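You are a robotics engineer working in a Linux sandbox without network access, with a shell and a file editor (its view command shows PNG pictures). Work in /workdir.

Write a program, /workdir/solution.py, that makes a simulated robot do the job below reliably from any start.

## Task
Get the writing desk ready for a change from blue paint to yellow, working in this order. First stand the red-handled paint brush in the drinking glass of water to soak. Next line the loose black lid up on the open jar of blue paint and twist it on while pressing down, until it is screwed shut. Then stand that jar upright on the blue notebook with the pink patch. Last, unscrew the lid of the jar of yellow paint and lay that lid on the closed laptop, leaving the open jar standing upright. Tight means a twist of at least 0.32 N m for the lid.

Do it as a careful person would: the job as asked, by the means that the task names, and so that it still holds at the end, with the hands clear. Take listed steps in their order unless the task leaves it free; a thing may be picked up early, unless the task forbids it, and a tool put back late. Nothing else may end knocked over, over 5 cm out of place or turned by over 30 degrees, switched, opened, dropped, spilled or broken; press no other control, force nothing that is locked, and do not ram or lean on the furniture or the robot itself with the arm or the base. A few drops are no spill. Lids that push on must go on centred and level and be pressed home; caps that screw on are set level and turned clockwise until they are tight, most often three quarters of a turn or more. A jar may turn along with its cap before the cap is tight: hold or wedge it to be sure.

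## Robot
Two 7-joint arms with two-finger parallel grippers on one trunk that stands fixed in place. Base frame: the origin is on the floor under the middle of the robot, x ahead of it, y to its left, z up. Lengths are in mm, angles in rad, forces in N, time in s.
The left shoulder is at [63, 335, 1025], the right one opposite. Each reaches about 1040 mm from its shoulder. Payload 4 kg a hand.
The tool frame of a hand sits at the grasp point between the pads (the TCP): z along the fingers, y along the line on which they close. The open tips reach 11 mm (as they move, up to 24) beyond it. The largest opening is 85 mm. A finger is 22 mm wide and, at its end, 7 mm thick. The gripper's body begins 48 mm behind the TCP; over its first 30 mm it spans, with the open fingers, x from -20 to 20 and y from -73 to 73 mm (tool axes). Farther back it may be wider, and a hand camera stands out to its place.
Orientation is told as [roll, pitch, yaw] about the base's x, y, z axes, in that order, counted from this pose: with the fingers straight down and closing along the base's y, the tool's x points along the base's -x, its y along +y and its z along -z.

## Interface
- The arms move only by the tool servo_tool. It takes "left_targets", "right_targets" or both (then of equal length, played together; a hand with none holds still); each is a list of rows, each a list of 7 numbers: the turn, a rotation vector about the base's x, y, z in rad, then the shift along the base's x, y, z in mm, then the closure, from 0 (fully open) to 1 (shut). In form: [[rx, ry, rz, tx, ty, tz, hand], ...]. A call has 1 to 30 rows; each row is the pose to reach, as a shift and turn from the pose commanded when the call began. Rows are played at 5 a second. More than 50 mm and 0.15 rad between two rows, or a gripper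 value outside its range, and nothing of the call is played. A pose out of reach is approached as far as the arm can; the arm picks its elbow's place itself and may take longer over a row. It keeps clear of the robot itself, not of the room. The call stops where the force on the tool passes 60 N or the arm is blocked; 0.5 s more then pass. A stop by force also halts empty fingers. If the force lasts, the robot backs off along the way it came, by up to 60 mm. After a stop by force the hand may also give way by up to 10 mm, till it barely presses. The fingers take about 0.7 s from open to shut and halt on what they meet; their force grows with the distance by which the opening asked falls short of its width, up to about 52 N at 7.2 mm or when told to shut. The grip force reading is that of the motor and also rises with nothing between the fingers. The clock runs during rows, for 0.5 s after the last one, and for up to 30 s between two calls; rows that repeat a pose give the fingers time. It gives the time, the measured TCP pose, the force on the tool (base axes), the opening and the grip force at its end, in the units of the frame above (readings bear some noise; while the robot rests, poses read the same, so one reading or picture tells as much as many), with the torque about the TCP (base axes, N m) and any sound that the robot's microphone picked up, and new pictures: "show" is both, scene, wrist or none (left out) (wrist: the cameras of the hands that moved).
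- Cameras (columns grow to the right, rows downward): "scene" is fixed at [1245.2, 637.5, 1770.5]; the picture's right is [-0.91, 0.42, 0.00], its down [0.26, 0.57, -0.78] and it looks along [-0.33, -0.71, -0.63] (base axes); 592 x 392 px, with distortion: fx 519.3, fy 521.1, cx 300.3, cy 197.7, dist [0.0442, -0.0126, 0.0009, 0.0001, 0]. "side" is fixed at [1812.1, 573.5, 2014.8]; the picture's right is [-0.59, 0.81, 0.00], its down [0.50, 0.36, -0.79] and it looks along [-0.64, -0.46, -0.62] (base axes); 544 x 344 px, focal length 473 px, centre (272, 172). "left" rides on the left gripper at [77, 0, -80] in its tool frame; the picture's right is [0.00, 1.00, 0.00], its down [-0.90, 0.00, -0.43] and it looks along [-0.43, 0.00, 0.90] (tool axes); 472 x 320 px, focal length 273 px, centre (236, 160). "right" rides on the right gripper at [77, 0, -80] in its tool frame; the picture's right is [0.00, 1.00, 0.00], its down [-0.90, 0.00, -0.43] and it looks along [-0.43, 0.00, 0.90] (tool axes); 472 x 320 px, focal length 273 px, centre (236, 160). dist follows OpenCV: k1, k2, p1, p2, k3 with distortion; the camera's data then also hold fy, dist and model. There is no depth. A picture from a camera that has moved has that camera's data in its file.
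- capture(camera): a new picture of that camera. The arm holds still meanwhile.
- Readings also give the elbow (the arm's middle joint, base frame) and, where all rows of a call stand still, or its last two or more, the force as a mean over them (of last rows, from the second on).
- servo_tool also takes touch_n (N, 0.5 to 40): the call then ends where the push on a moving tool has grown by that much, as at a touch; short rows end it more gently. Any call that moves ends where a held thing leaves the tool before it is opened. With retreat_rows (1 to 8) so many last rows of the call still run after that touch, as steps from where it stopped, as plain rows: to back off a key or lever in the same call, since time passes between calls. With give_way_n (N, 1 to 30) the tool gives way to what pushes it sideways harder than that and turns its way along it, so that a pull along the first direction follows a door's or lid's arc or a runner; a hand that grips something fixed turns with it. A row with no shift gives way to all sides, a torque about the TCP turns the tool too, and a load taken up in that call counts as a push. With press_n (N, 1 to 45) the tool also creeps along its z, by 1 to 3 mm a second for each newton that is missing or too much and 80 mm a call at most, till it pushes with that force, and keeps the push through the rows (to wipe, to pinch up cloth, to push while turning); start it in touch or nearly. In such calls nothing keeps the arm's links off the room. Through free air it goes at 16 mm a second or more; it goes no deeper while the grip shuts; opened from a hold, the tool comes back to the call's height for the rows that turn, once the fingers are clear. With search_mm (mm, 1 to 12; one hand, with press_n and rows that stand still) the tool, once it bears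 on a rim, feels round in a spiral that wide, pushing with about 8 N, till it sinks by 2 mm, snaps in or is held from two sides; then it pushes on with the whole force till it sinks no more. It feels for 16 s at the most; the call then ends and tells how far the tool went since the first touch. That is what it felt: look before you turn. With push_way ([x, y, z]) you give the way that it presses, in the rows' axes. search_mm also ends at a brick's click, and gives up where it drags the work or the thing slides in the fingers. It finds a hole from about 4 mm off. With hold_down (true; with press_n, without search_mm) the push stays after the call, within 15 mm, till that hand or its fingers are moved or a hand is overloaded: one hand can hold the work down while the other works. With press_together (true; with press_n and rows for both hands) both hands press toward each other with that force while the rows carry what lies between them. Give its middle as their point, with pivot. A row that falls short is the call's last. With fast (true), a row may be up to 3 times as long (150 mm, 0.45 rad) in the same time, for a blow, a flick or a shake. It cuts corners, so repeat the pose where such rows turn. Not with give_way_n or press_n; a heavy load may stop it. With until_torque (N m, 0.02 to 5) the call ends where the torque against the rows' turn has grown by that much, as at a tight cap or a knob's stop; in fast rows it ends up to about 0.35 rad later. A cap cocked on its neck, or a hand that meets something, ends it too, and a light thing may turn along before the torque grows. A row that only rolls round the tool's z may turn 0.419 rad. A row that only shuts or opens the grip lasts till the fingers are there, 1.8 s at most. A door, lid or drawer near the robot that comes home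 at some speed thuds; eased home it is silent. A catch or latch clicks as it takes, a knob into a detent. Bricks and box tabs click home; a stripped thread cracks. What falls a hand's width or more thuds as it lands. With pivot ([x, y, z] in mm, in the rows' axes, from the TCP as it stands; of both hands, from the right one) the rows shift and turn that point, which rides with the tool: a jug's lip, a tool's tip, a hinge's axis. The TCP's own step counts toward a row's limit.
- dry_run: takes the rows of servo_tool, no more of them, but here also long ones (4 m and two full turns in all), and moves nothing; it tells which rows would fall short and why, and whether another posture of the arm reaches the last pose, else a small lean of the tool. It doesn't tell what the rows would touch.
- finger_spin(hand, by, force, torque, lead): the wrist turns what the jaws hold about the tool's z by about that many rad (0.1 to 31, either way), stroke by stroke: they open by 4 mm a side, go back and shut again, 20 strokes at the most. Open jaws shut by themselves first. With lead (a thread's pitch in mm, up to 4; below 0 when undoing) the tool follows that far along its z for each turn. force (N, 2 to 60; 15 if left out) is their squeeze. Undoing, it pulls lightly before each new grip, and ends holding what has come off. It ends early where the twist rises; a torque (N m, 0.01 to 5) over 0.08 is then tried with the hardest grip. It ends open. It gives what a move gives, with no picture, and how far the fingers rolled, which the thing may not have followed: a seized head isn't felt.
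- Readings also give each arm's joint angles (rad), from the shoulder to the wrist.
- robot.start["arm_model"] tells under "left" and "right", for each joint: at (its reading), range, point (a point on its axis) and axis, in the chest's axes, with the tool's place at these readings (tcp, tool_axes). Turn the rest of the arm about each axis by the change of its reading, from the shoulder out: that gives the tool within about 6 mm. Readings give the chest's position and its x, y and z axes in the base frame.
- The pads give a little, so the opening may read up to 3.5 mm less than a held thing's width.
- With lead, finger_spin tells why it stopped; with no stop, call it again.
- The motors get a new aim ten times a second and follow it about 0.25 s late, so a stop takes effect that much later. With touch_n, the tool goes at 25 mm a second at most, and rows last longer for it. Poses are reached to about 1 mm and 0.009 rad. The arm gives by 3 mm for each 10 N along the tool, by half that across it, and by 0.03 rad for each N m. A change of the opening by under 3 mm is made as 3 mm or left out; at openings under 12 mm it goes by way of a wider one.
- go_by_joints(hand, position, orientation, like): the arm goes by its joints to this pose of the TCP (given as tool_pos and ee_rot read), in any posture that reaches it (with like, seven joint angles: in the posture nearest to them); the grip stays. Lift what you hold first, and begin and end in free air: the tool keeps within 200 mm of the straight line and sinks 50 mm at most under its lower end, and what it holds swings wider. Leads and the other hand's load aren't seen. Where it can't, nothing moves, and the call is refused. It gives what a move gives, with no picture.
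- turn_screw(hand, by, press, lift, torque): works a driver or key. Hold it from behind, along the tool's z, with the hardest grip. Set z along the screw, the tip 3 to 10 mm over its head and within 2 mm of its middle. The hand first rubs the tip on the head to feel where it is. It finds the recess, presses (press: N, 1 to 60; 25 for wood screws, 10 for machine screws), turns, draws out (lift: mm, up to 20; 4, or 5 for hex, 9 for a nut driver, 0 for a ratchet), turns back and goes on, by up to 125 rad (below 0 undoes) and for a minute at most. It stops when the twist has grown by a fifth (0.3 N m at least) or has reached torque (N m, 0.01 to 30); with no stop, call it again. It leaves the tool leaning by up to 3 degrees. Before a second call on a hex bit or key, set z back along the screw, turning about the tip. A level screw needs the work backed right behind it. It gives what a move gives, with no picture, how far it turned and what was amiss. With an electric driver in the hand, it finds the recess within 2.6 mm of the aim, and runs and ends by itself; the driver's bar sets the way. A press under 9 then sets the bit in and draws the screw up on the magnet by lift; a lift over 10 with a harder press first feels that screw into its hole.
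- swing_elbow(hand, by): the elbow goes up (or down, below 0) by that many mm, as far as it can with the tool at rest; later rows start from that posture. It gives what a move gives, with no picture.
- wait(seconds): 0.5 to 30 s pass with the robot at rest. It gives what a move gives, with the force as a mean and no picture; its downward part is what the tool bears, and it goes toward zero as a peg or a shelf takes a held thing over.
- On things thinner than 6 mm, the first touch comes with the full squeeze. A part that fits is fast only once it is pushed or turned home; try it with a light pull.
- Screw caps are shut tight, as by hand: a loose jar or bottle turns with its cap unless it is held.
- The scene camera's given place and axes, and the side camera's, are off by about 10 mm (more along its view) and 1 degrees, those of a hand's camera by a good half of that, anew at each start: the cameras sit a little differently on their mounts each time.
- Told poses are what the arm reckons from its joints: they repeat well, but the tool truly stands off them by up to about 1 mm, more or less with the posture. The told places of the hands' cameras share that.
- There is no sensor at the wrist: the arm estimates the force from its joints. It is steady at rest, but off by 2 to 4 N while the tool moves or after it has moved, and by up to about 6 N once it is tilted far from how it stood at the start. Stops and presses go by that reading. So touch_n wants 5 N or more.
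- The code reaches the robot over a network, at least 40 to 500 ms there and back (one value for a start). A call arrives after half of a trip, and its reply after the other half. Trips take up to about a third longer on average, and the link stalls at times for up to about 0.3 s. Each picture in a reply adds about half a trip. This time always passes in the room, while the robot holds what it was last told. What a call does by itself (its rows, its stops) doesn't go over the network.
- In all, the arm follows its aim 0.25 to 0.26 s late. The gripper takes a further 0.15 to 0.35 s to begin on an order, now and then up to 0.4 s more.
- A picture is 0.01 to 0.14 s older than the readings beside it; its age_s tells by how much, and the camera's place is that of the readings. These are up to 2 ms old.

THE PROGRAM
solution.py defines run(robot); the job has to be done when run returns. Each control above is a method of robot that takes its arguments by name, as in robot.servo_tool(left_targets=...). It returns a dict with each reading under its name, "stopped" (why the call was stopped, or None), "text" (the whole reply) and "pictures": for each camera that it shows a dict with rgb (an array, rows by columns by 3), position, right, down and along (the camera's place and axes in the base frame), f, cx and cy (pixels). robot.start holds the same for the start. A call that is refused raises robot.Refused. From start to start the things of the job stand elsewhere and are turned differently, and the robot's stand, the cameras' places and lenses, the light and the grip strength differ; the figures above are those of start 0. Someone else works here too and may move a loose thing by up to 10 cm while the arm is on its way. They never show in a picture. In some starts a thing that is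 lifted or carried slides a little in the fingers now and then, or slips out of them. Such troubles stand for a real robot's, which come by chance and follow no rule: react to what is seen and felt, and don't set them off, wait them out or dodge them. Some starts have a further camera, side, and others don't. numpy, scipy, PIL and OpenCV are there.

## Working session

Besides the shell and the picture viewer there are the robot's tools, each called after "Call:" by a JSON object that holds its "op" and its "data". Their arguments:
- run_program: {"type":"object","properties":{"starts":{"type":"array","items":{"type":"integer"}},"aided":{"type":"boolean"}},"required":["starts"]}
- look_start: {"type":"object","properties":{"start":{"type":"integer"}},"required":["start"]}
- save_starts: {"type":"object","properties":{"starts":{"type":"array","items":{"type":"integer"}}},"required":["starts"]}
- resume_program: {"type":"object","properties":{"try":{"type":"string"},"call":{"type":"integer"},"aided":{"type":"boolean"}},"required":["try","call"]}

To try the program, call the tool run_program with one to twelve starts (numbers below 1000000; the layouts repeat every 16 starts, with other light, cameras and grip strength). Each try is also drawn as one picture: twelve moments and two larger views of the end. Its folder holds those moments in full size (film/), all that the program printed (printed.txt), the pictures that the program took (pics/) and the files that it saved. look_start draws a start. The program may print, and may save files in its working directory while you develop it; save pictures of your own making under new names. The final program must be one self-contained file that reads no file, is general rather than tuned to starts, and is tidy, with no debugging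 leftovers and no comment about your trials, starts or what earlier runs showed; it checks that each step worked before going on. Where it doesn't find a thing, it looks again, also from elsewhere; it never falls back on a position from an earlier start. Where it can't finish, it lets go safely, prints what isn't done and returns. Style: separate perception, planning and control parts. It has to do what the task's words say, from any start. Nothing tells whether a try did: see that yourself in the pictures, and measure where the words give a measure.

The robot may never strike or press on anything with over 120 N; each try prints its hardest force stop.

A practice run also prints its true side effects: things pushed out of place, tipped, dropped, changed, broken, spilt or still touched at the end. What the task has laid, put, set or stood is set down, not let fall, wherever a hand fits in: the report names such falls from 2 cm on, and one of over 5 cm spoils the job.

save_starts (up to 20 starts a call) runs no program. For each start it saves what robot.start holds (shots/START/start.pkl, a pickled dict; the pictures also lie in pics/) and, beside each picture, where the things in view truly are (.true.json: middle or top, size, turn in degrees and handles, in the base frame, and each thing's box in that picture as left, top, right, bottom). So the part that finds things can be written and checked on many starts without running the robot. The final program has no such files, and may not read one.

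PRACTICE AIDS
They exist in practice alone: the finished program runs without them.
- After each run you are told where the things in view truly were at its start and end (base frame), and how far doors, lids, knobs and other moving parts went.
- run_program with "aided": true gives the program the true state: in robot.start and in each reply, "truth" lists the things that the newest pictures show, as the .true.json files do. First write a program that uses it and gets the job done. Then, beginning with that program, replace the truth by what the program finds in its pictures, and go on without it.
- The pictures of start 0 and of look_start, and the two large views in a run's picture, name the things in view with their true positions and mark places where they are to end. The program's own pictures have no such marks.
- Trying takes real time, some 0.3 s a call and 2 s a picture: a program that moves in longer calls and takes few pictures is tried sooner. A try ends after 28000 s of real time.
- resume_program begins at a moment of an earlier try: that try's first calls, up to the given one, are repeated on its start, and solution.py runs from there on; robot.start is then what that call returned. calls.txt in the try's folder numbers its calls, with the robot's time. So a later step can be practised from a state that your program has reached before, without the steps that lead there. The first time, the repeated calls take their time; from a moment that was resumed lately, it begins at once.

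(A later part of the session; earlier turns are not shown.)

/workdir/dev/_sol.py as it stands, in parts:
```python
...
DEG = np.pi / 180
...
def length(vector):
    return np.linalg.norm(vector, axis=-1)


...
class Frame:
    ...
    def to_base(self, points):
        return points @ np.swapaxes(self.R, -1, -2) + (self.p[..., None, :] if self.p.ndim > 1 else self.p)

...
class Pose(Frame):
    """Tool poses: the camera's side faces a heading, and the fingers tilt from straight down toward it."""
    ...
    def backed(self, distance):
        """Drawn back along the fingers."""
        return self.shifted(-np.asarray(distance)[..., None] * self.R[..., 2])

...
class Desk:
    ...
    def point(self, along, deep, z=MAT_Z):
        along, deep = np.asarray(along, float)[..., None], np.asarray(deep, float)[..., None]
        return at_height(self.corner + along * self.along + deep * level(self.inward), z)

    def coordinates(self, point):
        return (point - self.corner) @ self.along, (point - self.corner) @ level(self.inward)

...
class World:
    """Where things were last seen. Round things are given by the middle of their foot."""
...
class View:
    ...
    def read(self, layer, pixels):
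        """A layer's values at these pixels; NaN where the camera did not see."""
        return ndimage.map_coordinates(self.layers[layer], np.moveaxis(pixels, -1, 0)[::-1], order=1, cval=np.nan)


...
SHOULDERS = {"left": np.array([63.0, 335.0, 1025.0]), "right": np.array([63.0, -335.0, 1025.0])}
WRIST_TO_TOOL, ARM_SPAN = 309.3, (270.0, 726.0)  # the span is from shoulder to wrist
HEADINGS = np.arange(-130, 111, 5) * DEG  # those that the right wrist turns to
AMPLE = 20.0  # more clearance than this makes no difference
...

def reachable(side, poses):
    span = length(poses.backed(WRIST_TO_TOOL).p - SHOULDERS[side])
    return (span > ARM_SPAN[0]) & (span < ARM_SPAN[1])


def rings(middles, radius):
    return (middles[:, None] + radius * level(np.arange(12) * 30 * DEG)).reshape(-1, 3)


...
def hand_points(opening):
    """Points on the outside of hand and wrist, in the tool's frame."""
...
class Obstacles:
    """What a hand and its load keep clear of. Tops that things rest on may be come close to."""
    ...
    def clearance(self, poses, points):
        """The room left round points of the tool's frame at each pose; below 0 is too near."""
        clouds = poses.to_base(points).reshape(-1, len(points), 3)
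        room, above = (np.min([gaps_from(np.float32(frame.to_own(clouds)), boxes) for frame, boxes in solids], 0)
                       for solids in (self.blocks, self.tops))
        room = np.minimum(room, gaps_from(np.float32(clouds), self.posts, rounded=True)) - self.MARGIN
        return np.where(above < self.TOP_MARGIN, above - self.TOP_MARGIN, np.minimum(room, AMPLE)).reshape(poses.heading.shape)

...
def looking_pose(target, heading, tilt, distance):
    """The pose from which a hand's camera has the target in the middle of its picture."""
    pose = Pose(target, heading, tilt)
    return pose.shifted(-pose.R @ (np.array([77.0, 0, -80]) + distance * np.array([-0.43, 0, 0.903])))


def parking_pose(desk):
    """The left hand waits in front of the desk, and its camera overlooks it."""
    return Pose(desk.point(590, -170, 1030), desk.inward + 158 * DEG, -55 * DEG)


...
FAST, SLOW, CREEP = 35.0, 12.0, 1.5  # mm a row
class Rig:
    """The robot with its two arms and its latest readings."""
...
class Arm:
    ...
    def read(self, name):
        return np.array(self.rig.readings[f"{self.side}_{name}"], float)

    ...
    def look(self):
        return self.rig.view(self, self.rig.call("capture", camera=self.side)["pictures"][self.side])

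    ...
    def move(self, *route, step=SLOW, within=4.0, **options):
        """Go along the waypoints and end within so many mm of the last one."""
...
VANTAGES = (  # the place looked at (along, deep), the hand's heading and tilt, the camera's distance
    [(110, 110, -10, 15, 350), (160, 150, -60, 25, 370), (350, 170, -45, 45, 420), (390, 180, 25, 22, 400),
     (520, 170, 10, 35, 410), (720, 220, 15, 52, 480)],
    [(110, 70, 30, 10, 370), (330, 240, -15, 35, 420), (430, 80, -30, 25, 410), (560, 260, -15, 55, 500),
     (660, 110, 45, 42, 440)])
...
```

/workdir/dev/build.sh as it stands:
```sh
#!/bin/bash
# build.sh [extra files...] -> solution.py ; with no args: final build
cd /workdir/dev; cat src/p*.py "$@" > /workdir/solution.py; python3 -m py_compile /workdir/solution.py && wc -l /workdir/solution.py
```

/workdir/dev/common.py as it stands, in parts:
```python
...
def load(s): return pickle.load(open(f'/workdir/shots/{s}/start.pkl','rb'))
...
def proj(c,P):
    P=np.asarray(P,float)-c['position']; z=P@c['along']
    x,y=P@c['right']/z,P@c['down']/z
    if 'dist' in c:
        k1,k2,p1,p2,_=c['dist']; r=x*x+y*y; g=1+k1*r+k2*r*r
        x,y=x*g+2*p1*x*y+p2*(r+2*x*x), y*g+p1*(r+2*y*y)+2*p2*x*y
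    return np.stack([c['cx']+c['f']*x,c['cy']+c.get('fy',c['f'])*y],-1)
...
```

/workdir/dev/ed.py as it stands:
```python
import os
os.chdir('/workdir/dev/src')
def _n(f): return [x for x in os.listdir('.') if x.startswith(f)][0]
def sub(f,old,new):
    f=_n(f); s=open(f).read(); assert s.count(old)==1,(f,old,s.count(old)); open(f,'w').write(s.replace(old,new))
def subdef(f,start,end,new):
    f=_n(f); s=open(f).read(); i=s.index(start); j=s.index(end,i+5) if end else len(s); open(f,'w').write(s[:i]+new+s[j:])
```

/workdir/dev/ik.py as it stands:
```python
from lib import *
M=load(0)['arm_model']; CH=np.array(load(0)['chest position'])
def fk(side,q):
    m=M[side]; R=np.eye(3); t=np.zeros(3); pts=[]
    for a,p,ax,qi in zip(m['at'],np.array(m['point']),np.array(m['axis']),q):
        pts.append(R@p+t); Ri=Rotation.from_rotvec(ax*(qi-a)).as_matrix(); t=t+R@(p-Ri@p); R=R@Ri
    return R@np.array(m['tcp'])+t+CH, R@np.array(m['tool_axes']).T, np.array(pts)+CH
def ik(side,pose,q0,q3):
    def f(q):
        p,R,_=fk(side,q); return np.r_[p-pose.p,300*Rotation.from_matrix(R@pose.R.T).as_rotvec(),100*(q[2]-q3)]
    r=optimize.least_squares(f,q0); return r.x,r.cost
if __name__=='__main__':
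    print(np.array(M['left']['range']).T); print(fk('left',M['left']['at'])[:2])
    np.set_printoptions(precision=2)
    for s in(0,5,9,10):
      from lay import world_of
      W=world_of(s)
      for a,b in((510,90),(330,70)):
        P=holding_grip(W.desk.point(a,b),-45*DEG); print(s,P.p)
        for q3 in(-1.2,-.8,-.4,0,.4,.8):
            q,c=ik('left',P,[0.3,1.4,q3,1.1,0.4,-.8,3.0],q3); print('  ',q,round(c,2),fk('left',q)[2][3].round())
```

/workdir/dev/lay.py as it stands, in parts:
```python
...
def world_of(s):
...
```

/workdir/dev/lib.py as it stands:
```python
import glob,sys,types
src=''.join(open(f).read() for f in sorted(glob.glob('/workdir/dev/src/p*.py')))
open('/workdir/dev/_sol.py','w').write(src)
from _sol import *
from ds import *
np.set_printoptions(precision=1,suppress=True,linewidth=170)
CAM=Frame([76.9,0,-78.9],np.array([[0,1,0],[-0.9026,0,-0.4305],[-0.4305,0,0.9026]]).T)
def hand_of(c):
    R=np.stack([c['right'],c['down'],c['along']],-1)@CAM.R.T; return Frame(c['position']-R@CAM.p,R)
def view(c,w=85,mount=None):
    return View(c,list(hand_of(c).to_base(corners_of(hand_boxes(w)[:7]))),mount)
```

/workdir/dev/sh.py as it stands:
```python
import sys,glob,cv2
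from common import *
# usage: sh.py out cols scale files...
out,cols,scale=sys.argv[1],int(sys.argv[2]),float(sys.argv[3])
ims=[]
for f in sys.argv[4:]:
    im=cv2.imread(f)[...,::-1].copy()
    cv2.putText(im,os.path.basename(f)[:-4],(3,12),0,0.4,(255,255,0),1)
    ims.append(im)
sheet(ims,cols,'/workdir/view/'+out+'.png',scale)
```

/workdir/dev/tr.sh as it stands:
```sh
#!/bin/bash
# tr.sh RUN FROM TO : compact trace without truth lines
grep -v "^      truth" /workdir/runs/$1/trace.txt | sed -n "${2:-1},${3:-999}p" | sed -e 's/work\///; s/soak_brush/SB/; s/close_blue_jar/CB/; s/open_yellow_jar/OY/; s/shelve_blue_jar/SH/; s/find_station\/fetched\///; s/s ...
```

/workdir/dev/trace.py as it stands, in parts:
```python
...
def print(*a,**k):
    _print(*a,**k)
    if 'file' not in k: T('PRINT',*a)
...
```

Call:
{"op": "resume_program", "data": {"try": "021_start1029", "call": 1}}

```text
start 1029: the program ran to its end; ended at 308 s after 10 calls; force stops 0; side effects: none; picture: runs/025_start1029/film.png
truly, at the start (base frame, mm): paint brush middle [398.0, -462.0, 776.0], turned -135.0 degrees; water glass top [714.0, -416.0, 770.0], turned 89.0 degrees; paint jar middle [639.0, -337.0, 795.0], turned -148.0 degrees; notebook middle [470.0, -470.0, 766.0], turned 138.0 degrees; paint jar middle [715.0, -163.0, 795.0], turned 135.0 degrees; laptop middle [916.0, -237.0, 766.0], turned -136.0 degrees; desk lamp arm middle [551.0, -667.0, 1034.0], turned to -0.3 degrees (shut -10.0, open 80.0); desk lamp head middle [613.0, -611.0, 1223.0], turned to 0.0 degrees (shut -50.0, open 10.0); charm drawing middle [496.0, -808.0, 1145.0], turned 171.0 degrees; charm drawing middle [497.0, -808.0, 1009.0], turned 171.0 degrees; fair pass middle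 [706.0, -671.0, 1220.0], turned -135.0 degrees; fair pass middle [692.0, -657.0, 1285.0], turned -135.0 degrees; charm drawing middle [495.0, -807.0, 1284.0], turned 171.0 degrees; fair pass middle [729.0, -623.0, 1250.0], turned -135.0 degrees; fair pass middle [743.0, -637.0, 1210.0], turned -135.0 degrees; desk lamp switch middle [527.0, -599.0, 795.0], turned to -0.0 degrees (shut 0.0, open 50.0)
truly, at the end (base frame, mm): paint brush middle [398.0, -462.0, 776.0], turned -135.0 degrees; water glass top [714.0, -416.0, 770.0], turned 89.0 degrees; paint jar middle [639.0, -337.0, 795.0], turned -148.0 degrees; notebook middle [470.0, -470.0, 766.0], turned 138.0 degrees; paint jar middle [715.0, -163.0, 795.0], turned 135.0 degrees; laptop middle [916.0, -237.0, 766.0], turned -136.0 degrees; lid middle [545.0, -318.0, 769.0], turned 134.0 degrees; desk lamp arm middle [551.0, -667.0, 1034.0], turned to -0.3 degrees (shut -10.0, open 80.0); drinking glass middle [714.0, -416.0, 823.0], turned 89.0 degrees; desk lamp head middle [613.0, -611.0, 1223.0], turned to 0.0 degrees (shut -50.0, open 10.0); desk lamp switch middle [527.0, -599.0, 795.0], turned to -0.0 degrees (shut 0.0, open 50.0); binder clip jaw middle [781.0, -542.0, 1139.0], turned to -0.0 degrees (shut 0.0, open 30.0); binder clip jaw middle [804.0, -520.0, 1139.0], turned to -0.0 degrees (shut 0.0, open 30.0); desk lamp middle [547.0, -625.0, 789.0], turned 135.0 degrees; lid middle [715.0, -163.0, 826.0], turned 135.0 degrees; desk tray middle [615.0, -608.0, 783.0], turned 135.0 degrees
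truly, parts that move: desk lamp arm turns from -10 (shut) to 80 (open) degrees: -0.3 at the start, -0.3 to -0.3 on the way, -0.3 at the end; desk lamp head turns from -50 (shut) to 10 (open) degrees: 0 at the start, 0 to 0 on the way, 0 at the end; desk lamp switch turns from 0 (shut) to 50 (open) degrees: -0 at the start, -0 to -0 on the way, -0 at the end; binder clip jaw turns from 0 (shut) to 30 (open) degrees: -0 at the start, -0 to -0 on the way, -0 at the end; binder clip jaw turns from 0 (shut) to 30 (open) degrees: -0 at the start, -0 to -0 on the way, -0 at the end
```

```bash
cd /workdir/dev; cat > x4.py <<'E'

def run(robot):
    robot.wait(seconds=3)
E
./build.sh x4.py; cat > t17.py <<'E'
from ik import *
import re
C=[pic(f'/workdir/runs/023_start1029/pics/226_left.png')]+[pic(f'/workdir/runs/024_start1029/pics/{n}_left.png') for n in(229,231)]
def tri(uv):
    r=optimize.least_squares(lambda p:np.concatenate([proj(c,p)-u for c,u in zip(C,uv) if u is not None]),[0,-400,1600]); return r.x,round(r.cost)
print(tri([(30,164),(126,147),(75,129)]),tri([None,(50,150),(4,141)]),tri([None,(290,256),(301,225)]))
for l in open('/workdir/runs/021_start1029/trace.txt'):
    m=re.search(r' ([LR]) \d+ .* q \[(.*?)\]',l)
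    if m:
        E=fk('right' if m[1]=='R' else 'left',np.array(m[2].split(),float))[2][3]
        if E[2]>1405: print(l[:50].replace('work/',''),m[1],E.round())
E
python3 t17.py
```

```text
1677 /workdir/solution.py
(array([-261.7, -555.9, 1542.5]), 170) (array([-464.3, -467.7, 1553.6]), 0) (array([ 452.1, -367. , 1733.7]), 2)
1 2.2 get_ready/move R 7  [489.5 -369.8 1039. R [ 184. -298. 1426.]
3 5.7 get_ready/move R 11  [490.1 -370.5 1040 R [ 185. -310. 1426.]
4 8.6 get_ready/move R 11  [490.3 -369.4 1040 R [ 185. -335. 1427.]
15 27.2 survey/open_to R 2  [490.3 -369.8 104 R [ 185. -335. 1427.]
16 28.6 survey/stand_back/travel/move R 3  [4 R [ 185. -335. 1427.]
18 30.8 survey/travel/move R 6  [453.6 -459.8 R [ 101. -344. 1443.]
20 34.1 survey/travel/move R 11  [492.8 -421. R [ 144. -327. 1437.]
22 36.9 survey/travel/move R 8  [557.5 -231.9 R [ 198. -242. 1413.]
82 187.5 survey/stand_back/travel/move R 13   R [ 175. -371. 1427.]
87 197.0 survey/travel/move R 6  [459.1 -462. R [ 118. -387. 1438.]
89 200.3 survey/travel/move R 11  [496.9 -424 R [ 141. -344. 1437.]
91 202.3 survey/travel/move R 8  [523.9 -350. R [ 142. -327. 1438.]
92 205.0 survey/stand_back/travel/move R 9  [ R [ 175. -371. 1427.]
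96 210.3 survey/travel/move R 5  [697.2 -226. R [ 220. -352. 1413.]
114 257.6 survey/stand_back/travel/move R 14  R [ 175. -371. 1427.]
116 259.9 survey/travel/move R 6  [459.3 -461 R [ 112. -392. 1438.]
118 263.2 survey/travel/move R 11  [497.1 -42 R [ 139. -352. 1438.]
120 265.3 survey/travel/move R 8  [523.1 -351 R [ 142. -327. 1438.]
121 268.0 survey/stand_back/travel/move R 9   R [ 170. -383. 1428.]
125 273.3 survey/travel/move R 5  [696.7 -226 R [ 220. -352. 1413.]
169 381.5 survey/stand_back/travel/move R 14  R [ 180. -360. 1427.]
174 389.7 survey/travel/move R 6  [468.0 -437 R [ 134. -367. 1437.]
175 391.6 survey/stand_back/travel/move R 5   R [ 180. -360. 1427.]
177 394.3 survey/travel/move R 8  [496.7 -425 R [ 143. -335. 1437.]
179 396.4 survey/travel/move R 8  [524.0 -346 R [ 142. -319. 1437.]
180 398.9 survey/stand_back/travel/move R 8   R [ 170. -383. 1428.]
184 404.4 survey/travel/move R 5  [697.4 -225 R [ 220. -352. 1413.]
```

Call:
{"op": "resume_program", "data": {"try": "021_start1029", "call": 16}}

```text
start 1029: the program ran to its end; ended at 32 s after 1 calls; force stops 0; side effects: none; picture: runs/026_start1029/film.png
truly, at the start (base frame, mm): paint brush middle [398.0, -462.0, 776.0], turned -135.0 degrees; water glass top [714.0, -416.0, 770.0], turned 89.0 degrees; paint jar middle [639.0, -337.0, 795.0], turned -148.0 degrees; notebook middle [470.0, -470.0, 766.0], turned 138.0 degrees; paint jar middle [715.0, -163.0, 795.0], turned 135.0 degrees; laptop middle [916.0, -237.0, 766.0], turned -136.0 degrees; desk lamp arm middle [551.0, -667.0, 1034.0], turned to -0.3 degrees (shut -10.0, open 80.0); desk lamp head middle [613.0, -611.0, 1223.0], turned to 0.0 degrees (shut -50.0, open 10.0); charm drawing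 middle [496.0, -808.0, 1145.0], turned 171.0 degrees; charm drawing middle [497.0, -808.0, 1009.0], turned 171.0 degrees; fair pass middle [706.0, -671.0, 1220.0], turned -135.0 degrees; fair pass middle [692.0, -657.0, 1285.0], turned -135.0 degrees; charm drawing middle [495.0, -807.0, 1284.0], turned 171.0 degrees; fair pass middle [729.0, -623.0, 1250.0], turned -135.0 degrees; fair pass middle [743.0, -637.0, 1210.0], turned -135.0 degrees; desk lamp switch middle [527.0, -599.0, 795.0], turned to -0.0 degrees (shut 0.0, open 50.0)
truly, at the end (base frame, mm): paint brush middle [398.0, -462.0, 776.0], turned -135.0 degrees; water glass top [714.0, -416.0, 770.0], turned 89.0 degrees; paint jar middle [639.0, -337.0, 795.0], turned -148.0 degrees; notebook middle [470.0, -470.0, 766.0], turned 138.0 degrees; paint jar middle [715.0, -163.0, 795.0], turned 135.0 degrees; laptop middle [916.0, -237.0, 766.0], turned -136.0 degrees; lid middle [545.0, -318.0, 769.0], turned 134.0 degrees; desk lamp arm middle [551.0, -667.0, 1034.0], turned to -0.3 degrees (shut -10.0, open 80.0); drinking glass middle [714.0, -416.0, 823.0], turned 89.0 degrees; desk lamp head middle [613.0, -611.0, 1223.0], turned to 0.0 degrees (shut -50.0, open 10.0); desk lamp switch middle [527.0, -599.0, 795.0], turned to -0.0 degrees (shut 0.0, open 50.0); lid middle [715.0, -163.0, 826.0], turned 135.0 degrees; binder clip jaw middle [781.0, -542.0, 1139.0], turned to -0.0 degrees (shut 0.0, open 30.0); binder clip jaw middle [804.0, -520.0, 1139.0], turned to -0.0 degrees (shut 0.0, open 30.0); desk lamp middle [547.0, -625.0, 789.0], turned 135.0 degrees; desk tray middle [615.0, -608.0, 783.0], turned 135.0 degrees
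truly, parts that move: desk lamp arm turns from -10 (shut) to 80 (open) degrees: -0.3 at the start, -0.3 to -0.3 on the way, -0.3 at the end; desk lamp head turns from -50 (shut) to 10 (open) degrees: 0 at the start, 0 to 0 on the way, 0 at the end; desk lamp switch turns from 0 (shut) to 50 (open) degrees: -0 at the start, -0 to -0 on the way, -0 at the end; binder clip jaw turns from 0 (shut) to 30 (open) degrees: -0 at the start, -0 to -0 on the way, -0 at the end; binder clip jaw turns from 0 (shut) to 30 (open) degrees: -0 at the start, -0 to -0 on the way, -0 at the end
```

Call:
{"op": "resume_program", "data": {"try": "021_start1029", "call": 81}}

```text
start 1029: the program ran to its end; ended at 188 s after 1 calls; force stops 0; side effects: none; picture: runs/027_start1029/film.png
truly, at the start (base frame, mm): paint brush middle [398.0, -462.0, 776.0], turned -135.0 degrees; water glass top [714.0, -416.0, 770.0], turned 89.0 degrees; paint jar middle [639.0, -337.0, 795.0], turned -148.0 degrees; notebook middle [470.0, -470.0, 766.0], turned 138.0 degrees; paint jar middle [715.0, -163.0, 795.0], turned 135.0 degrees; laptop middle [916.0, -237.0, 766.0], turned -136.0 degrees; desk lamp arm middle [551.0, -667.0, 1034.0], turned to -0.3 degrees (shut -10.0, open 80.0); desk lamp head middle [613.0, -611.0, 1223.0], turned to 0.0 degrees (shut -50.0, open 10.0); charm drawing middle [496.0, -808.0, 1145.0], turned 171.0 degrees; charm drawing middle [497.0, -808.0, 1009.0], turned 171.0 degrees; fair pass middle [706.0, -671.0, 1220.0], turned -135.0 degrees; fair pass middle [692.0, -657.0, 1285.0], turned -135.0 degrees; charm drawing middle [495.0, -807.0, 1284.0], turned 171.0 degrees; fair pass middle [729.0, -623.0, 1250.0], turned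 -135.0 degrees; fair pass middle [743.0, -637.0, 1210.0], turned -135.0 degrees; desk lamp switch middle [527.0, -599.0, 795.0], turned to -0.0 degrees (shut 0.0, open 50.0)
truly, at the end (base frame, mm): paint brush middle [398.0, -462.0, 776.0], turned -135.0 degrees; water glass top [714.0, -416.0, 770.0], turned 89.0 degrees; paint jar middle [612.0, -267.0, 795.0], turned -149.0 degrees; notebook middle [470.0, -470.0, 766.0], turned 138.0 degrees; paint jar middle [715.0, -163.0, 795.0], turned 135.0 degrees; laptop middle [916.0, -237.0, 766.0], turned -136.0 degrees; lid middle [612.0, -267.0, 826.0], turned 17.0 degrees; lid middle [715.0, -163.0, 826.0], turned 135.0 degrees; drinking glass middle [714.0, -416.0, 823.0], turned 89.0 degrees; woven desk mat middle [863.0, -205.0, 761.0], its own corners [[1243.0, -86.0, 761.0], [988.0, 173.0, 761.0], [487.0, -315.0, 761.0], [742.0, -575.0, 761.0]], 100% lying open; laptop lid middle [914.0, -235.0, 775.0], turned to -0.0 degrees (shut 0.0, open 105.0); brush pen middle [856.0, -508.0, 995.0], turned -135.0 degrees; desk lamp switch middle [527.0, -599.0, 795.0], turned to -0.0 degrees (shut 0.0, open 50.0); desk tray middle [615.0, -608.0, 783.0], turned 135.0 degrees; binder clip jaw middle [804.0, -520.0, 1139.0], turned to -0.0 degrees (shut 0.0, open 30.0); binder clip jaw middle [781.0, -542.0, 1139.0], turned to -0.0 degrees (shut 0.0, open 30.0)
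truly, parts that move: desk lamp arm turns from -10 (shut) to 80 (open) degrees: -0.3 at the start, -0.3 to -0.3 on the way, -0.3 at the end; desk lamp head turns from -50 (shut) to 10 (open) degrees: 0 at the start, 0 to 0 on the way, 0 at the end; desk lamp switch turns from 0 (shut) to 50 (open) degrees: -0 at the start, -0 to -0 on the way, -0 at the end; binder clip jaw turns from 0 (shut) to 30 (open) degrees: -0 at the start, -0 to -0 on the way, -0 at the end; binder clip jaw turns from 0 (shut) to 30 (open) degrees: -0 at the start, -0 to -0 on the way, -0 at the end; binder clip jaw turns from 0 (shut) to 30 (open) degrees: -0 at the start, -0 to -0 on the way, -0 at the end; binder clip jaw turns from 0 (shut) to 30 (open) degrees: -0 at the start, -0 to -0 on the way, -0 at the end; laptop lid turns from 0 (shut) to 105 (open) degrees: -0 at the start, -0 to -0 on the way, -0 at the end
```

```bash
cd /workdir/dev; Q=1 W=200 ./tr.sh 021_start1029 | grep -E "^(18|20|22|24|8[2-9]|9[0-6]) .* [LR] "; grep -c "stand_back/travel/move R" ../runs/021_start*/trace.txt; grep -c "find_things" ../runs/021_start*/trace.txt
```

```text
18 30.8 survey/travel/move R 6  [453.6 -459.8 1007.7] h-9.6 t14.7 w85.2 F [0 0 2] Tz [-0.22] oTz [0.80] q [-0.2 0.1 0.1 1.9 -0.1 0.9 0.2] 
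20 34.1 survey/travel/move R 11  [492.8 -421.7 1025.6] h-60.1 t25.0 w85.2 F [0 0 4] Tz [-0.18] oTz [0.86] q [0.1 0.2 0.0 1.8 0.5 1.0 -1.3] 
22 36.9 survey/travel/move R 8  [557.5 -231.9 1046.2] h-44.9 t45.2 w85.2 F [-1 0 4] Tz [0.20] oTz [0.80] q [0.6 0.4 -0.1 1.7 0.9 1.1 -1.9] 
24 40.6 survey/travel/move R 13  [676.8 -317.2 1057.7] h25.0 t21.9 w85.2 F [-0 2 1] Tz [-0.16] oTz [0.72] q [-0.5 0.7 -0.9 1.2 0.4 1.1 0.2] 
82 187.5 survey/stand_back/travel/move R 13  [489.0 -370.1 1040.0] h-30.1 t-0.0 w85.2 F [3 2 1] Tz [0.06] oTz [0.85] q [-0.3 0.3 -0.3 1.5 0.1 1.3 -0.5] 
83 191.6 survey/stand_back/travel/move L 15  [589.7 78.2 1029.9] h113.4 t-54.9 w78.7 F [-2 -0 1] Tz [0.69] oTz [0.04] q [0.7 0.6 1.0 1.8 1.6 -1.4 2.1] 
84 193.8 survey/stand_back/jump L 0  [589.4 77.6 1030.2] h113.3 t-55.1 w78.7 F [-2 0 -0] Tz [0.52] oTz [0.07] q [0.9 1.0 1.6 1.8 1.3 -1.9 2.0] 
85 194.7 survey/stand_back/jump/move L 1  [589.5 77.8 1030.0] h113.1 t-54.9 w78.7 F [-1 -1 0] Tz [0.49] oTz [0.06] q [0.9 1.0 1.5 1.8 1.3 -1.9 2.0] 
87 197.0 survey/travel/move R 6  [459.1 -462.5 1007.7] h-9.9 t14.9 w85.2 F [-1 -0 2] Tz [-0.06] oTz [0.69] q [-0.7 0.2 -0.4 1.9 0.0 0.9 0.1] 
89 200.3 survey/travel/move R 11  [496.9 -424.1 1027.1] h-60.0 t25.0 w85.2 F [-1 0 1] Tz [0.10] oTz [0.47] q [-0.1 0.2 -0.2 1.8 0.5 1.0 -1.4] 
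91 202.3 survey/travel/move R 8  [523.9 -350.0 1042.4] h-54.3 t33.4 w85.2 F [-0 -1 2] Tz [-0.02] oTz [0.57] q [0.1 0.2 -0.3 1.8 0.7 1.1 -1.6] @ 5: the arm was blocked; the commanded pose is now the me
92 205.0 survey/stand_back/travel/move R 9  [489.1 -370.7 1039.8] h-30.1 t-0.0 w85.2 F [1 0 2] Tz [-0.15] oTz [0.66] q [-0.3 0.3 -0.3 1.5 0.1 1.3 -0.5] 
94 208.3 survey/travel/move R 11  [681.0 -318.2 1057.5] h24.7 t21.8 w85.2 F [1 1 2] Tz [-0.06] oTz [0.57] q [-0.4 0.6 -0.6 1.2 0.2 1.1 0.3] 
96 210.3 survey/travel/move R 5  [697.2 -226.3 1055.6] h10.2 t35.0 w85.2 F [-0 0 1] Tz [-0.03] oTz [0.63] q [-0.1 0.4 -0.4 1.5 0.3 0.7 -0.2] 
../runs/021_start1010/trace.txt:16
../runs/021_start1029/trace.txt:8
../runs/021_start1046/trace.txt:4
../runs/021_start1064/trace.txt:6
../runs/021_start1084/trace.txt:4
../runs/021_start1101/trace.txt:5
../runs/021_start1118/trace.txt:16
../runs/021_start1135/trace.txt:4
../runs/021_start1010/trace.txt:29
../runs/021_start1029/trace.txt:4
../runs/021_start1046/trace.txt:4
../runs/021_start1064/trace.txt:6
../runs/021_start1084/trace.txt:4
../runs/021_start1101/trace.txt:5
../runs/021_start1118/trace.txt:30
../runs/021_start1135/trace.txt:4
```

```bash
cd /workdir/dev; cat > x4.py <<'E'

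def run(robot):
    rig=Rig(robot); L,R=rig.left,rig.right
    print(robot.start['text'][:600])
    P=L.pose
    for p,h,t in (((520,150,1100),85,-100),((620,100,1150),60,-100)):
        try: L.move(Pose(p,h*DEG,t*DEG),step=FAST)
        except Trouble as e: print(e)
        L.look(); print(L.read('elbow'))
E
./build.sh x4.py
```

```text
1683 /workdir/solution.py
```

Call:
{"op": "resume_program", "data": {"try": "021_start1029", "call": 91}}

```text
start 1029: the program ran to its end; ended at 207 s after 4 calls; force stops 0; side effects: plant chain tuft10b is still touched; picture: runs/028_start1029/film.png
truly, at the start (base frame, mm): paint brush middle [398.0, -462.0, 776.0], turned -135.0 degrees; water glass top [714.0, -416.0, 770.0], turned 89.0 degrees; paint jar middle [639.0, -337.0, 795.0], turned -148.0 degrees; notebook middle [470.0, -470.0, 766.0], turned 138.0 degrees; paint jar middle [715.0, -163.0, 795.0], turned 135.0 degrees; laptop middle [916.0, -237.0, 766.0], turned -136.0 degrees; desk lamp arm middle [551.0, -667.0, 1034.0], turned to -0.3 degrees (shut -10.0, open 80.0); desk lamp head middle [613.0, -611.0, 1223.0], turned to 0.0 degrees (shut -50.0, open 10.0); charm drawing middle [496.0, -808.0, 1145.0], turned 171.0 degrees; charm drawing middle [497.0, -808.0, 1009.0], turned 171.0 degrees; fair pass middle [706.0, -671.0, 1220.0], turned -135.0 degrees; fair pass middle [692.0, -657.0, 1285.0], turned -135.0 degrees; charm drawing middle [495.0, -807.0, 1284.0], turned 171.0 degrees; fair pass middle [729.0, -623.0, 1250.0], turned -135.0 degrees; fair pass middle [743.0, -637.0, 1210.0], turned -135.0 degrees; desk lamp switch middle [527.0, -599.0, 795.0], turned to -0.0 degrees (shut 0.0, open 50.0)
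truly, at the end (base frame, mm): paint brush middle [398.0, -462.0, 776.0], turned -135.0 degrees; water glass top [714.0, -416.0, 770.0], turned 89.0 degrees; paint jar middle [612.0, -267.0, 795.0], turned -149.0 degrees; notebook middle [470.0, -470.0, 766.0], turned 138.0 degrees; paint jar middle [715.0, -163.0, 795.0], turned 135.0 degrees; laptop middle [916.0, -237.0, 766.0], turned -136.0 degrees; lid middle [612.0, -267.0, 826.0], turned 17.0 degrees; drinking glass middle [714.0, -416.0, 823.0], turned 89.0 degrees; desk lamp arm middle [551.0, -667.0, 1034.0], turned to -0.3 degrees (shut -10.0, open 80.0); desk lamp head middle [612.0, -611.0, 1223.0], turned to 0.0 degrees (shut -50.0, open 10.0); binder clip jaw middle [781.0, -542.0, 1139.0], turned to -0.0 degrees (shut 0.0, open 30.0); binder clip jaw middle [804.0, -520.0, 1139.0], turned to -0.0 degrees (shut 0.0, open 30.0); lid middle [715.0, -163.0, 826.0], turned 135.0 degrees; desk lamp switch middle [527.0, -599.0, 795.0], turned to -0.0 degrees (shut 0.0, open 50.0); brush pen middle [856.0, -508.0, 995.0], turned -135.0 degrees; fair pass middle [729.0, -623.0, 1250.0], turned -135.0 degrees
truly, parts that move: desk lamp arm turns from -10 (shut) to 80 (open) degrees: -0.3 at the start, -0.3 to -0.3 on the way, -0.3 at the end; desk lamp head turns from -50 (shut) to 10 (open) degrees: 0 at the start, 0 to 0 on the way, 0 at the end; desk lamp switch turns from 0 (shut) to 50 (open) degrees: -0 at the start, -0 to -0 on the way, -0 at the end; laptop lid turns from 0 (shut) to 105 (open) degrees: -0 at the start, -0 to -0 on the way, -0 at the end; binder clip jaw turns from 0 (shut) to 30 (open) degrees: -0 at the start, -0 to -0 on the way, -0 at the end; binder clip jaw turns from 0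 (shut) to 30 (open) degrees: -0 at the start, -0 to -0 on the way, -0 at the end; binder clip jaw turns from 0 (shut) to 30 (open) degrees: -0 at the start, -0 to -0 on the way, -0 at the end
clock: 202.3
left_tool_pos: [589.6, 78.1, 1030.2]
left_ee_rot: [0.007, -0.956, -1.171]
left_ft_force: [-1.7, -0.9, 2.3]
left_ft_torque: [0.08, 0.07, 0.57]
left_grip_width: 78.7
left_gripper_force: 0.1
left_joint angles: [0.873, 0.951, 1.55, 1.819, 1.316, -1.857, 1.997]
left_elbow: [291.0, 71.9, 1264.1]
right_tool_pos: [523.9, -350.1, 1042.4]
right_ee_rot: [-0.021, 0.583, 2.182]
right_ft_force: [-0.3, -0.7, 1.7]
right_ft_torque: [0.13, 0.0, -0.02]
right_grip_width: 85.2
right_gripper_force: 0.0
right_joint angles: [0.105, 0.239, -0.251, 1.778, 0.719, 1.059, -1.637]
right_elbow: [158.0, -325.0, 
[ 377.   370.8 1297.9]
[ 462.2  388.2 1137.3]
```

```bash
cd /workdir/dev; python3 sh.py a 2 1.5 $(ls ../runs/028_start1029/pics/*left.png | tail -2)
```

```text
(no output)
```

View /workdir/view/a.png

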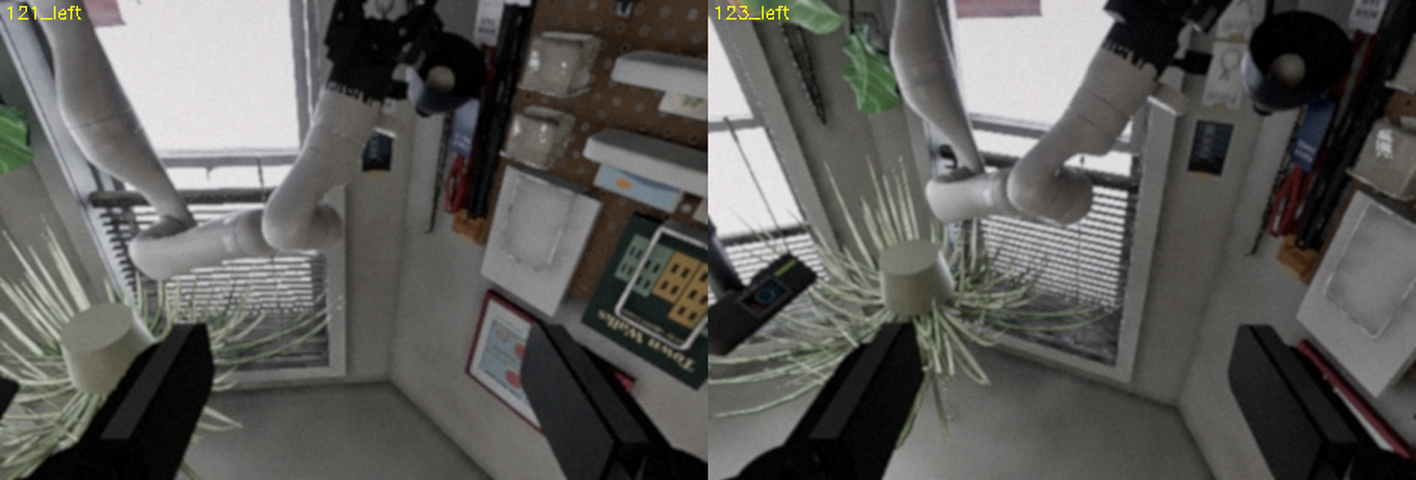

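```bash
cd /workdir/dev
cat vant.py; python3 - <<'E'
from lay import *
for s in range(16):
    S=load(s); W=world_of(s); print(s,(W.desk.corner-world_of(0).desk.corner)[:2].round(),np.round(S['left_tool_pos']),np.round(S['right_tool_pos']),np.round(S['right_elbow']))
E
```

```text
from lay import *
top=SHOULDERS['right']+420*UP
desks={tuple(world_of(s).desk.corner.round(-1)):world_of(s).desk for s in range(16)}
def show(v):
    a,b,h,t,d=v; r=[]
    for D in desks.values():
        P=looking_pose(D.point(a,b),h*DEG,t*DEG,d); w=P.backed(WRIST_TO_TOOL).p
        W=World(D); cl=Obstacles(W,(),(Pose(D.point(590,-170,1030),D.inward+160*DEG,-55*DEG),85)).clearance(P,hand_points(85))
        r.append((length(w-top),length(w-SHOULDERS["right"]),float(cl)))
    r=np.array(r); c=P.to_base(np.array([77.,0,-80]))
    print(v,'sing %.0f span %.0f..%.0f cl %.0f'%(r[:,0].min(),r[:,1].min(),r[:,1].max(),r[:,2].min()),'tcp z %.0f'%P.p[2],'cam',np.round(D.coordinates(c)),round(c[2]))
if __name__=='__main__':
  for v in[(110,100,-10,15,340),(110,110,-10,15,350),(100,110,0,15,350),(100,110,10,15,350),(110,110,-45,15,350),(130,130,-45,22,350),(150,150,-45,28,350),(150,150,-45,25,360),(170,150,-50,28,370),(160,150,-60,25,370),
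         (370,200,40,25,400),(390,170,30,20,400),(400,190,25,20,400),(410,200,30,22,400),(400,200,20,25,400),(110,60,30,20,420),(110,70,30,10,370),(100,60,30,10,380),(300,250,5,40,440),(320,230,-5,35,420),(330,230,-10,35,420),(330,240,-15,35,420)]: show(v)
0 [0. 0.] [ 543.  -14. 1064.] [ 414. -476. 1098.] [ 148. -311. 1436.]
1 [0. 0.] [ 375.  -34. 1010.] [ 431. -456. 1063.] [ 178. -275. 1425.]
2 [0. 0.] [ 376.  -10. 1028.] [ 408. -477. 1095.] [ 152. -296. 1434.]
3 [-35.  35.] [ 377.   -8. 1035.] [ 460. -570. 1035.] [ 227. -370. 1409.]
4 [35. 35.] [ 453.  -76. 1066.] [ 476. -510. 1038.] [ 228. -328. 1411.]
5 [-71.  71.] [ 374.  -30. 1099.] [ 482. -518. 1051.] [ 239. -324. 1406.]
6 [0. 0.] [ 375.  -36. 1059.] [ 365. -524. 1091.] [ 110. -345. 1442.]
7 [0. 0.] [ 541.  -56. 1072.] [ 439. -550. 1065.] [ 199. -352. 1421.]
8 [0. 0.] [ 375.  -21. 1042.] [ 517. -540. 1032.] [ 275. -342. 1386.]
9 [35. 35.] [ 455.  -63. 1113.] [ 396. -486. 1110.] [ 124. -330. 1441.]
10 [0. 0.] [ 373.  -46. 1097.] [ 386. -494. 1114.] [ 115. -337. 1442.]
11 [0. 0.] [ 376.  -26. 1049.] [ 440. -593. 1056.] [ 215. -379. 1413.]
12 [0. 0.] [ 376.  -10. 1097.] [ 472. -586. 1035.] [ 245. -375. 1400.]
13 [35. 35.] [ 376.  -23. 1040.] [ 486. -574. 1025.] [ 257. -367. 1395.]
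14 [-35.  35.] [ 374.  -49. 1016.] [ 492. -569. 1018.] [ 262. -365. 1392.]
15 [35. 35.] [ 376.  -26. 1103.] [ 469. -549. 1015.] [ 237. -353. 1406.]
```

```bash
cd /workdir/dev; python3 - <<'E'
from ed import *
sub('p3','''WRIST_TO_TOOL, ARM_SPAN = 309.3, (270.0, 726.0)  # the span is from shoulder to wrist
''','''UPPER_ARM, FOREARM, WRIST_TO_TOOL = 420.8, 314.4, 309.3
ARM_SPAN = 270.0, 726.0  # from shoulder to wrist
STEEPEST = 68 * DEG  # a steeper upper arm would bring the elbow near the plant that hangs over it
''')
subdef('p3','def reachable','def rings','''def reachable(side, poses):
    wrist = poses.backed(WRIST_TO_TOOL).p - SHOULDERS[side]
    span = length(wrist)
    bend = np.arccos(np.clip((UPPER_ARM ** 2 + span ** 2 - FOREARM ** 2) / (2 * UPPER_ARM * span), -1, 1))
    return (span > ARM_SPAN[0]) & (span < ARM_SPAN[1]) & (np.arcsin(wrist[..., 2] / span) + bend < STEEPEST)


''')
E
cat > vant.py <<'E'
from lay import *
desks={tuple(world_of(s).desk.corner.round(-1)):world_of(s).desk for s in range(16)}
def slope(P):
    w=P.backed(WRIST_TO_TOOL).p-SHOULDERS['right']; s=length(w)
    return (np.arcsin(w[...,2]/s)+np.arccos(np.clip((UPPER_ARM**2+s**2-FOREARM**2)/(2*UPPER_ARM*s),-1,1)))/DEG,s
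def show(v,prev=None):
    a,b,h,t,d=v; r=[]
    for D in desks.values():
        P=looking_pose(D.point(a,b),h*DEG,t*DEG,d)
        W=World(D); cl=Obstacles(W,(),(parking_pose(D),85)).clearance(P,hand_points(85))
        r.append((*slope(P),float(cl)))
    r=np.array(r); c=P.to_base(np.array([77.,0,-80]))
    print(v,'slope %.0f span %.0f..%.0f cl %.0f'%(r[:,0].max(),r[:,1].min(),r[:,1].max(),r[:,2].min()),'tcp z %.0f'%P.p[2],'cam',np.round(D.coordinates(c)),round(c[2]))
if __name__=='__main__':
  for V in VANTAGES:
    for v in V: show(v)
  print()
  for v in eval(sys.argv[1]): show(v)
  for p in [(490,-370,1040),(540,-370,1030),(550,-350,1030),(560,-370,1030)]: print(p,slope(Pose(p,0.)))
E
python3 vant.py "[(110,110,30,0,330),(110,110,20,0,320),(110,110,10,0,310),(110,110,30,5,320),(110,120,45,5,330),(120,110,20,5,320),(160,150,-60,15,330),(170,160,-45,20,330),(190,160,-60,15,340),(200,160,-70,12,340),(350,180,-45,42,400),(370,180,-45,42,400),(110,70,40,0,340),(110,70,60,0,350),(430,80,-30,20,390),(330,240,-15,35,400)]"
```

```text
(110, 110, -10, 15, 350) slope 83 span 436..526 cl 20 tcp z 1008 cam [146. 162.] 1105
(160, 150, -60, 25, 370) slope 79 span 461..548 cl 20 tcp z 1026 cam [159. 153.] 1131
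(350, 170, -45, 45, 420) slope 69 span 489..553 cl 20 tcp z 1046 cam [350.  30.] 1157
(390, 180, 25, 22, 400) slope 62 span 602..696 cl 20 tcp z 1057 cam [413. 188.] 1160
(520, 170, 10, 35, 410) slope 67 span 543..631 cl 20 tcp z 1056 cam [464. 131.] 1165
(720, 220, 15, 52, 480) slope 63 span 537..626 cl 20 tcp z 1081 cam [534. 113.] 1190
(110, 70, 30, 10, 370) slope 82 span 468..558 cl 20 tcp z 1026 cam [205.  96.] 1118
(330, 240, -15, 35, 420) slope 79 span 476..564 cl 10 tcp z 1066 cam [295. 180.] 1175
(430, 80, -30, 25, 410) slope 64 span 586..660 cl 20 tcp z 1066 cam [431.  83.] 1171
(560, 260, -15, 55, 500) slope 72 span 470..539 cl 20 tcp z 1087 cam [437.  47.] 1196
(660, 110, 45, 42, 440) slope 57 span 602..697 cl 20 tcp z 1072 cam [535. 110.] 1183

(110, 110, 30, 0, 330) slope 68 span 520..618 cl 14 tcp z 979 cam [247. 147.] 1059
(110, 110, 20, 0, 320) slope 67 span 518..618 cl -4 tcp z 970 cam [235. 168.] 1050
(110, 110, 10, 0, 310) slope 66 span 515..615 cl -20 tcp z 961 cam [219. 186.] 1041
(110, 110, 30, 5, 320) slope 72 span 486..584 cl 20 tcp z 974 cam [218. 139.] 1061
(110, 120, 45, 5, 330) slope 71 span 497..595 cl 16 tcp z 984 cam [225. 120.] 1070
(120, 110, 20, 5, 320) slope 71 span 492..590 cl 9 tcp z 974 cam [221. 157.] 1061
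(160, 150, -60, 15, 330) slope 72 span 489..585 cl -19 tcp z 988 cam [144. 208.] 1086
(170, 160, -45, 20, 330) slope 76 span 454..549 cl -3 tcp z 988 cam [170. 191.] 1090
(190, 160, -60, 15, 340) slope 69 span 517..613 cl -31 tcp z 998 cam [174. 220.] 1095
(200, 160, -70, 12, 340) slope 66 span 544..641 cl -43 tcp z 997 cam [167. 232.] 1092
(350, 180, -45, 42, 400) slope 68 span 496..567 cl 20 tcp z 1034 cam [350.  66.] 1145
(370, 180, -45, 42, 400) slope 65 span 513..583 cl 20 tcp z 1034 cam [370.  66.] 1145
(110, 70, 40, 0, 340) slope 73 span 492..587 cl 20 tcp z 988 cam [256.  83.] 1068
(110, 70, 60, 0, 350) slope 76 span 483..575 cl 20 tcp z 997 cam [255.  31.] 1077
(430, 80, -30, 20, 390) slope 60 span 608..688 cl 20 tcp z 1048 cam [440. 116.] 1149
(330, 240, -15, 35, 400) slope 77 span 467..557 cl 14 tcp z 1046 cam [297. 183.] 1156
(490, -370, 1040) (np.float64(72.88641065889341), np.float64(537.330894328625))
(540, -370, 1030) (np.float64(65.91250225461677), np.float64(572.3097849941062))
(550, -350, 1030) (np.float64(64.69536011536343), np.float64(579.8090116581494))
(560, -370, 1030) (np.float64(63.181215503191694), np.float64(589.0827531001056))
```

```bash
cd /workdir/dev; cat > x4.py <<'E'

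def run(robot):
    robot.wait(seconds=3)
    print(robot.start.get('right_elbow'),robot.start.get('left_elbow'))
E
./build.sh x4.py
```

```text
1682 /workdir/solution.py
```

Call:
{"op": "resume_program", "data": {"try": "021_start1029", "call": 85}}

```text
start 1029: the program ran to its end; ended at 198 s after 1 calls; force stops 0; side effects: none; picture: runs/029_start1029/film.png
truly, at the start (base frame, mm): paint brush middle [398.0, -462.0, 776.0], turned -135.0 degrees; water glass top [714.0, -416.0, 770.0], turned 89.0 degrees; paint jar middle [639.0, -337.0, 795.0], turned -148.0 degrees; notebook middle [470.0, -470.0, 766.0], turned 138.0 degrees; paint jar middle [715.0, -163.0, 795.0], turned 135.0 degrees; laptop middle [916.0, -237.0, 766.0], turned -136.0 degrees; desk lamp arm middle [551.0, -667.0, 1034.0], turned to -0.3 degrees (shut -10.0, open 80.0); desk lamp head middle [613.0, -611.0, 1223.0], turned to 0.0 degrees (shut -50.0, open 10.0); charm drawing middle [496.0, -808.0, 1145.0], turned 171.0 degrees; charm drawing middle [497.0, -808.0, 1009.0], turned 171.0 degrees; fair pass middle [706.0, -671.0, 1220.0], turned -135.0 degrees; fair pass middle [692.0, -657.0, 1285.0], turned -135.0 degrees; charm drawing middle [495.0, -807.0, 1284.0], turned 171.0 degrees; fair pass middle [729.0, -623.0, 1250.0], turned -135.0 degrees; fair pass middle [743.0, -637.0, 1210.0], turned -135.0 degrees; desk lamp switch middle [527.0, -599.0, 795.0], turned to -0.0 degrees (shut 0.0, open 50.0)
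truly, at the end (base frame, mm): paint brush middle [398.0, -462.0, 776.0], turned -135.0 degrees; water glass top [714.0, -416.0, 770.0], turned 89.0 degrees; paint jar middle [612.0, -267.0, 795.0], turned -149.0 degrees; notebook middle [470.0, -470.0, 766.0], turned 138.0 degrees; paint jar middle [715.0, -163.0, 795.0], turned 135.0 degrees; laptop middle [916.0, -237.0, 766.0], turned -136.0 degrees; lid middle [612.0, -267.0, 826.0], turned 17.0 degrees; desk lamp arm middle [551.0, -667.0, 1034.0], turned to -0.3 degrees (shut -10.0, open 80.0); drinking glass middle [714.0, -416.0, 823.0], turned 89.0 degrees; desk lamp head middle [612.0, -611.0, 1223.0], turned to 0.0 degrees (shut -50.0, open 10.0); desk lamp switch middle [527.0, -599.0, 795.0], turned to -0.0 degrees (shut 0.0, open 50.0); lid middle [715.0, -163.0, 826.0], turned 135.0 degrees; binder clip middle [784.0, -545.0, 1135.0], turned 135.0 degrees; binder clip jaw middle [781.0, -542.0, 1139.0], turned to -0.0 degrees (shut 0.0, open 30.0); binder clip middle [807.0, -523.0, 1135.0], turned 135.0 degrees; binder clip jaw middle [804.0, -520.0, 1139.0], turned to -0.0 degrees (shut 0.0, open 30.0)
truly, parts that move: desk lamp arm turns from -10 (shut) to 80 (open) degrees: -0.3 at the start, -0.3 to -0.3 on the way, -0.3 at the end; desk lamp head turns from -50 (shut) to 10 (open) degrees: 0 at the start, 0 to 0 on the way, 0 at the end; desk lamp switch turns from 0 (shut) to 50 (open) degrees: -0 at the start, -0 to -0 on the way, -0 at the end; laptop lid turns from 0 (shut) to 105 (open) degrees: -0 at the start, -0 to -0 on the way, -0 at the end; binder clip jaw turns from 0 (shut) to 30 (open) degrees: -0 at the start, -0 to -0 on the way, -0 at the end; binder clip jaw turns from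 0 (shut) to 30 (open) degrees: -0 at the start, -0 to -0 on the way, -0 at the end; binder clip jaw turns from 0 (shut) to 30 (open) degrees: -0 at the start, -0 to -0 on the way, -0 at the end
[183.0, -378.0, 1423.9] [292.0, 71.9, 1264.1]
```

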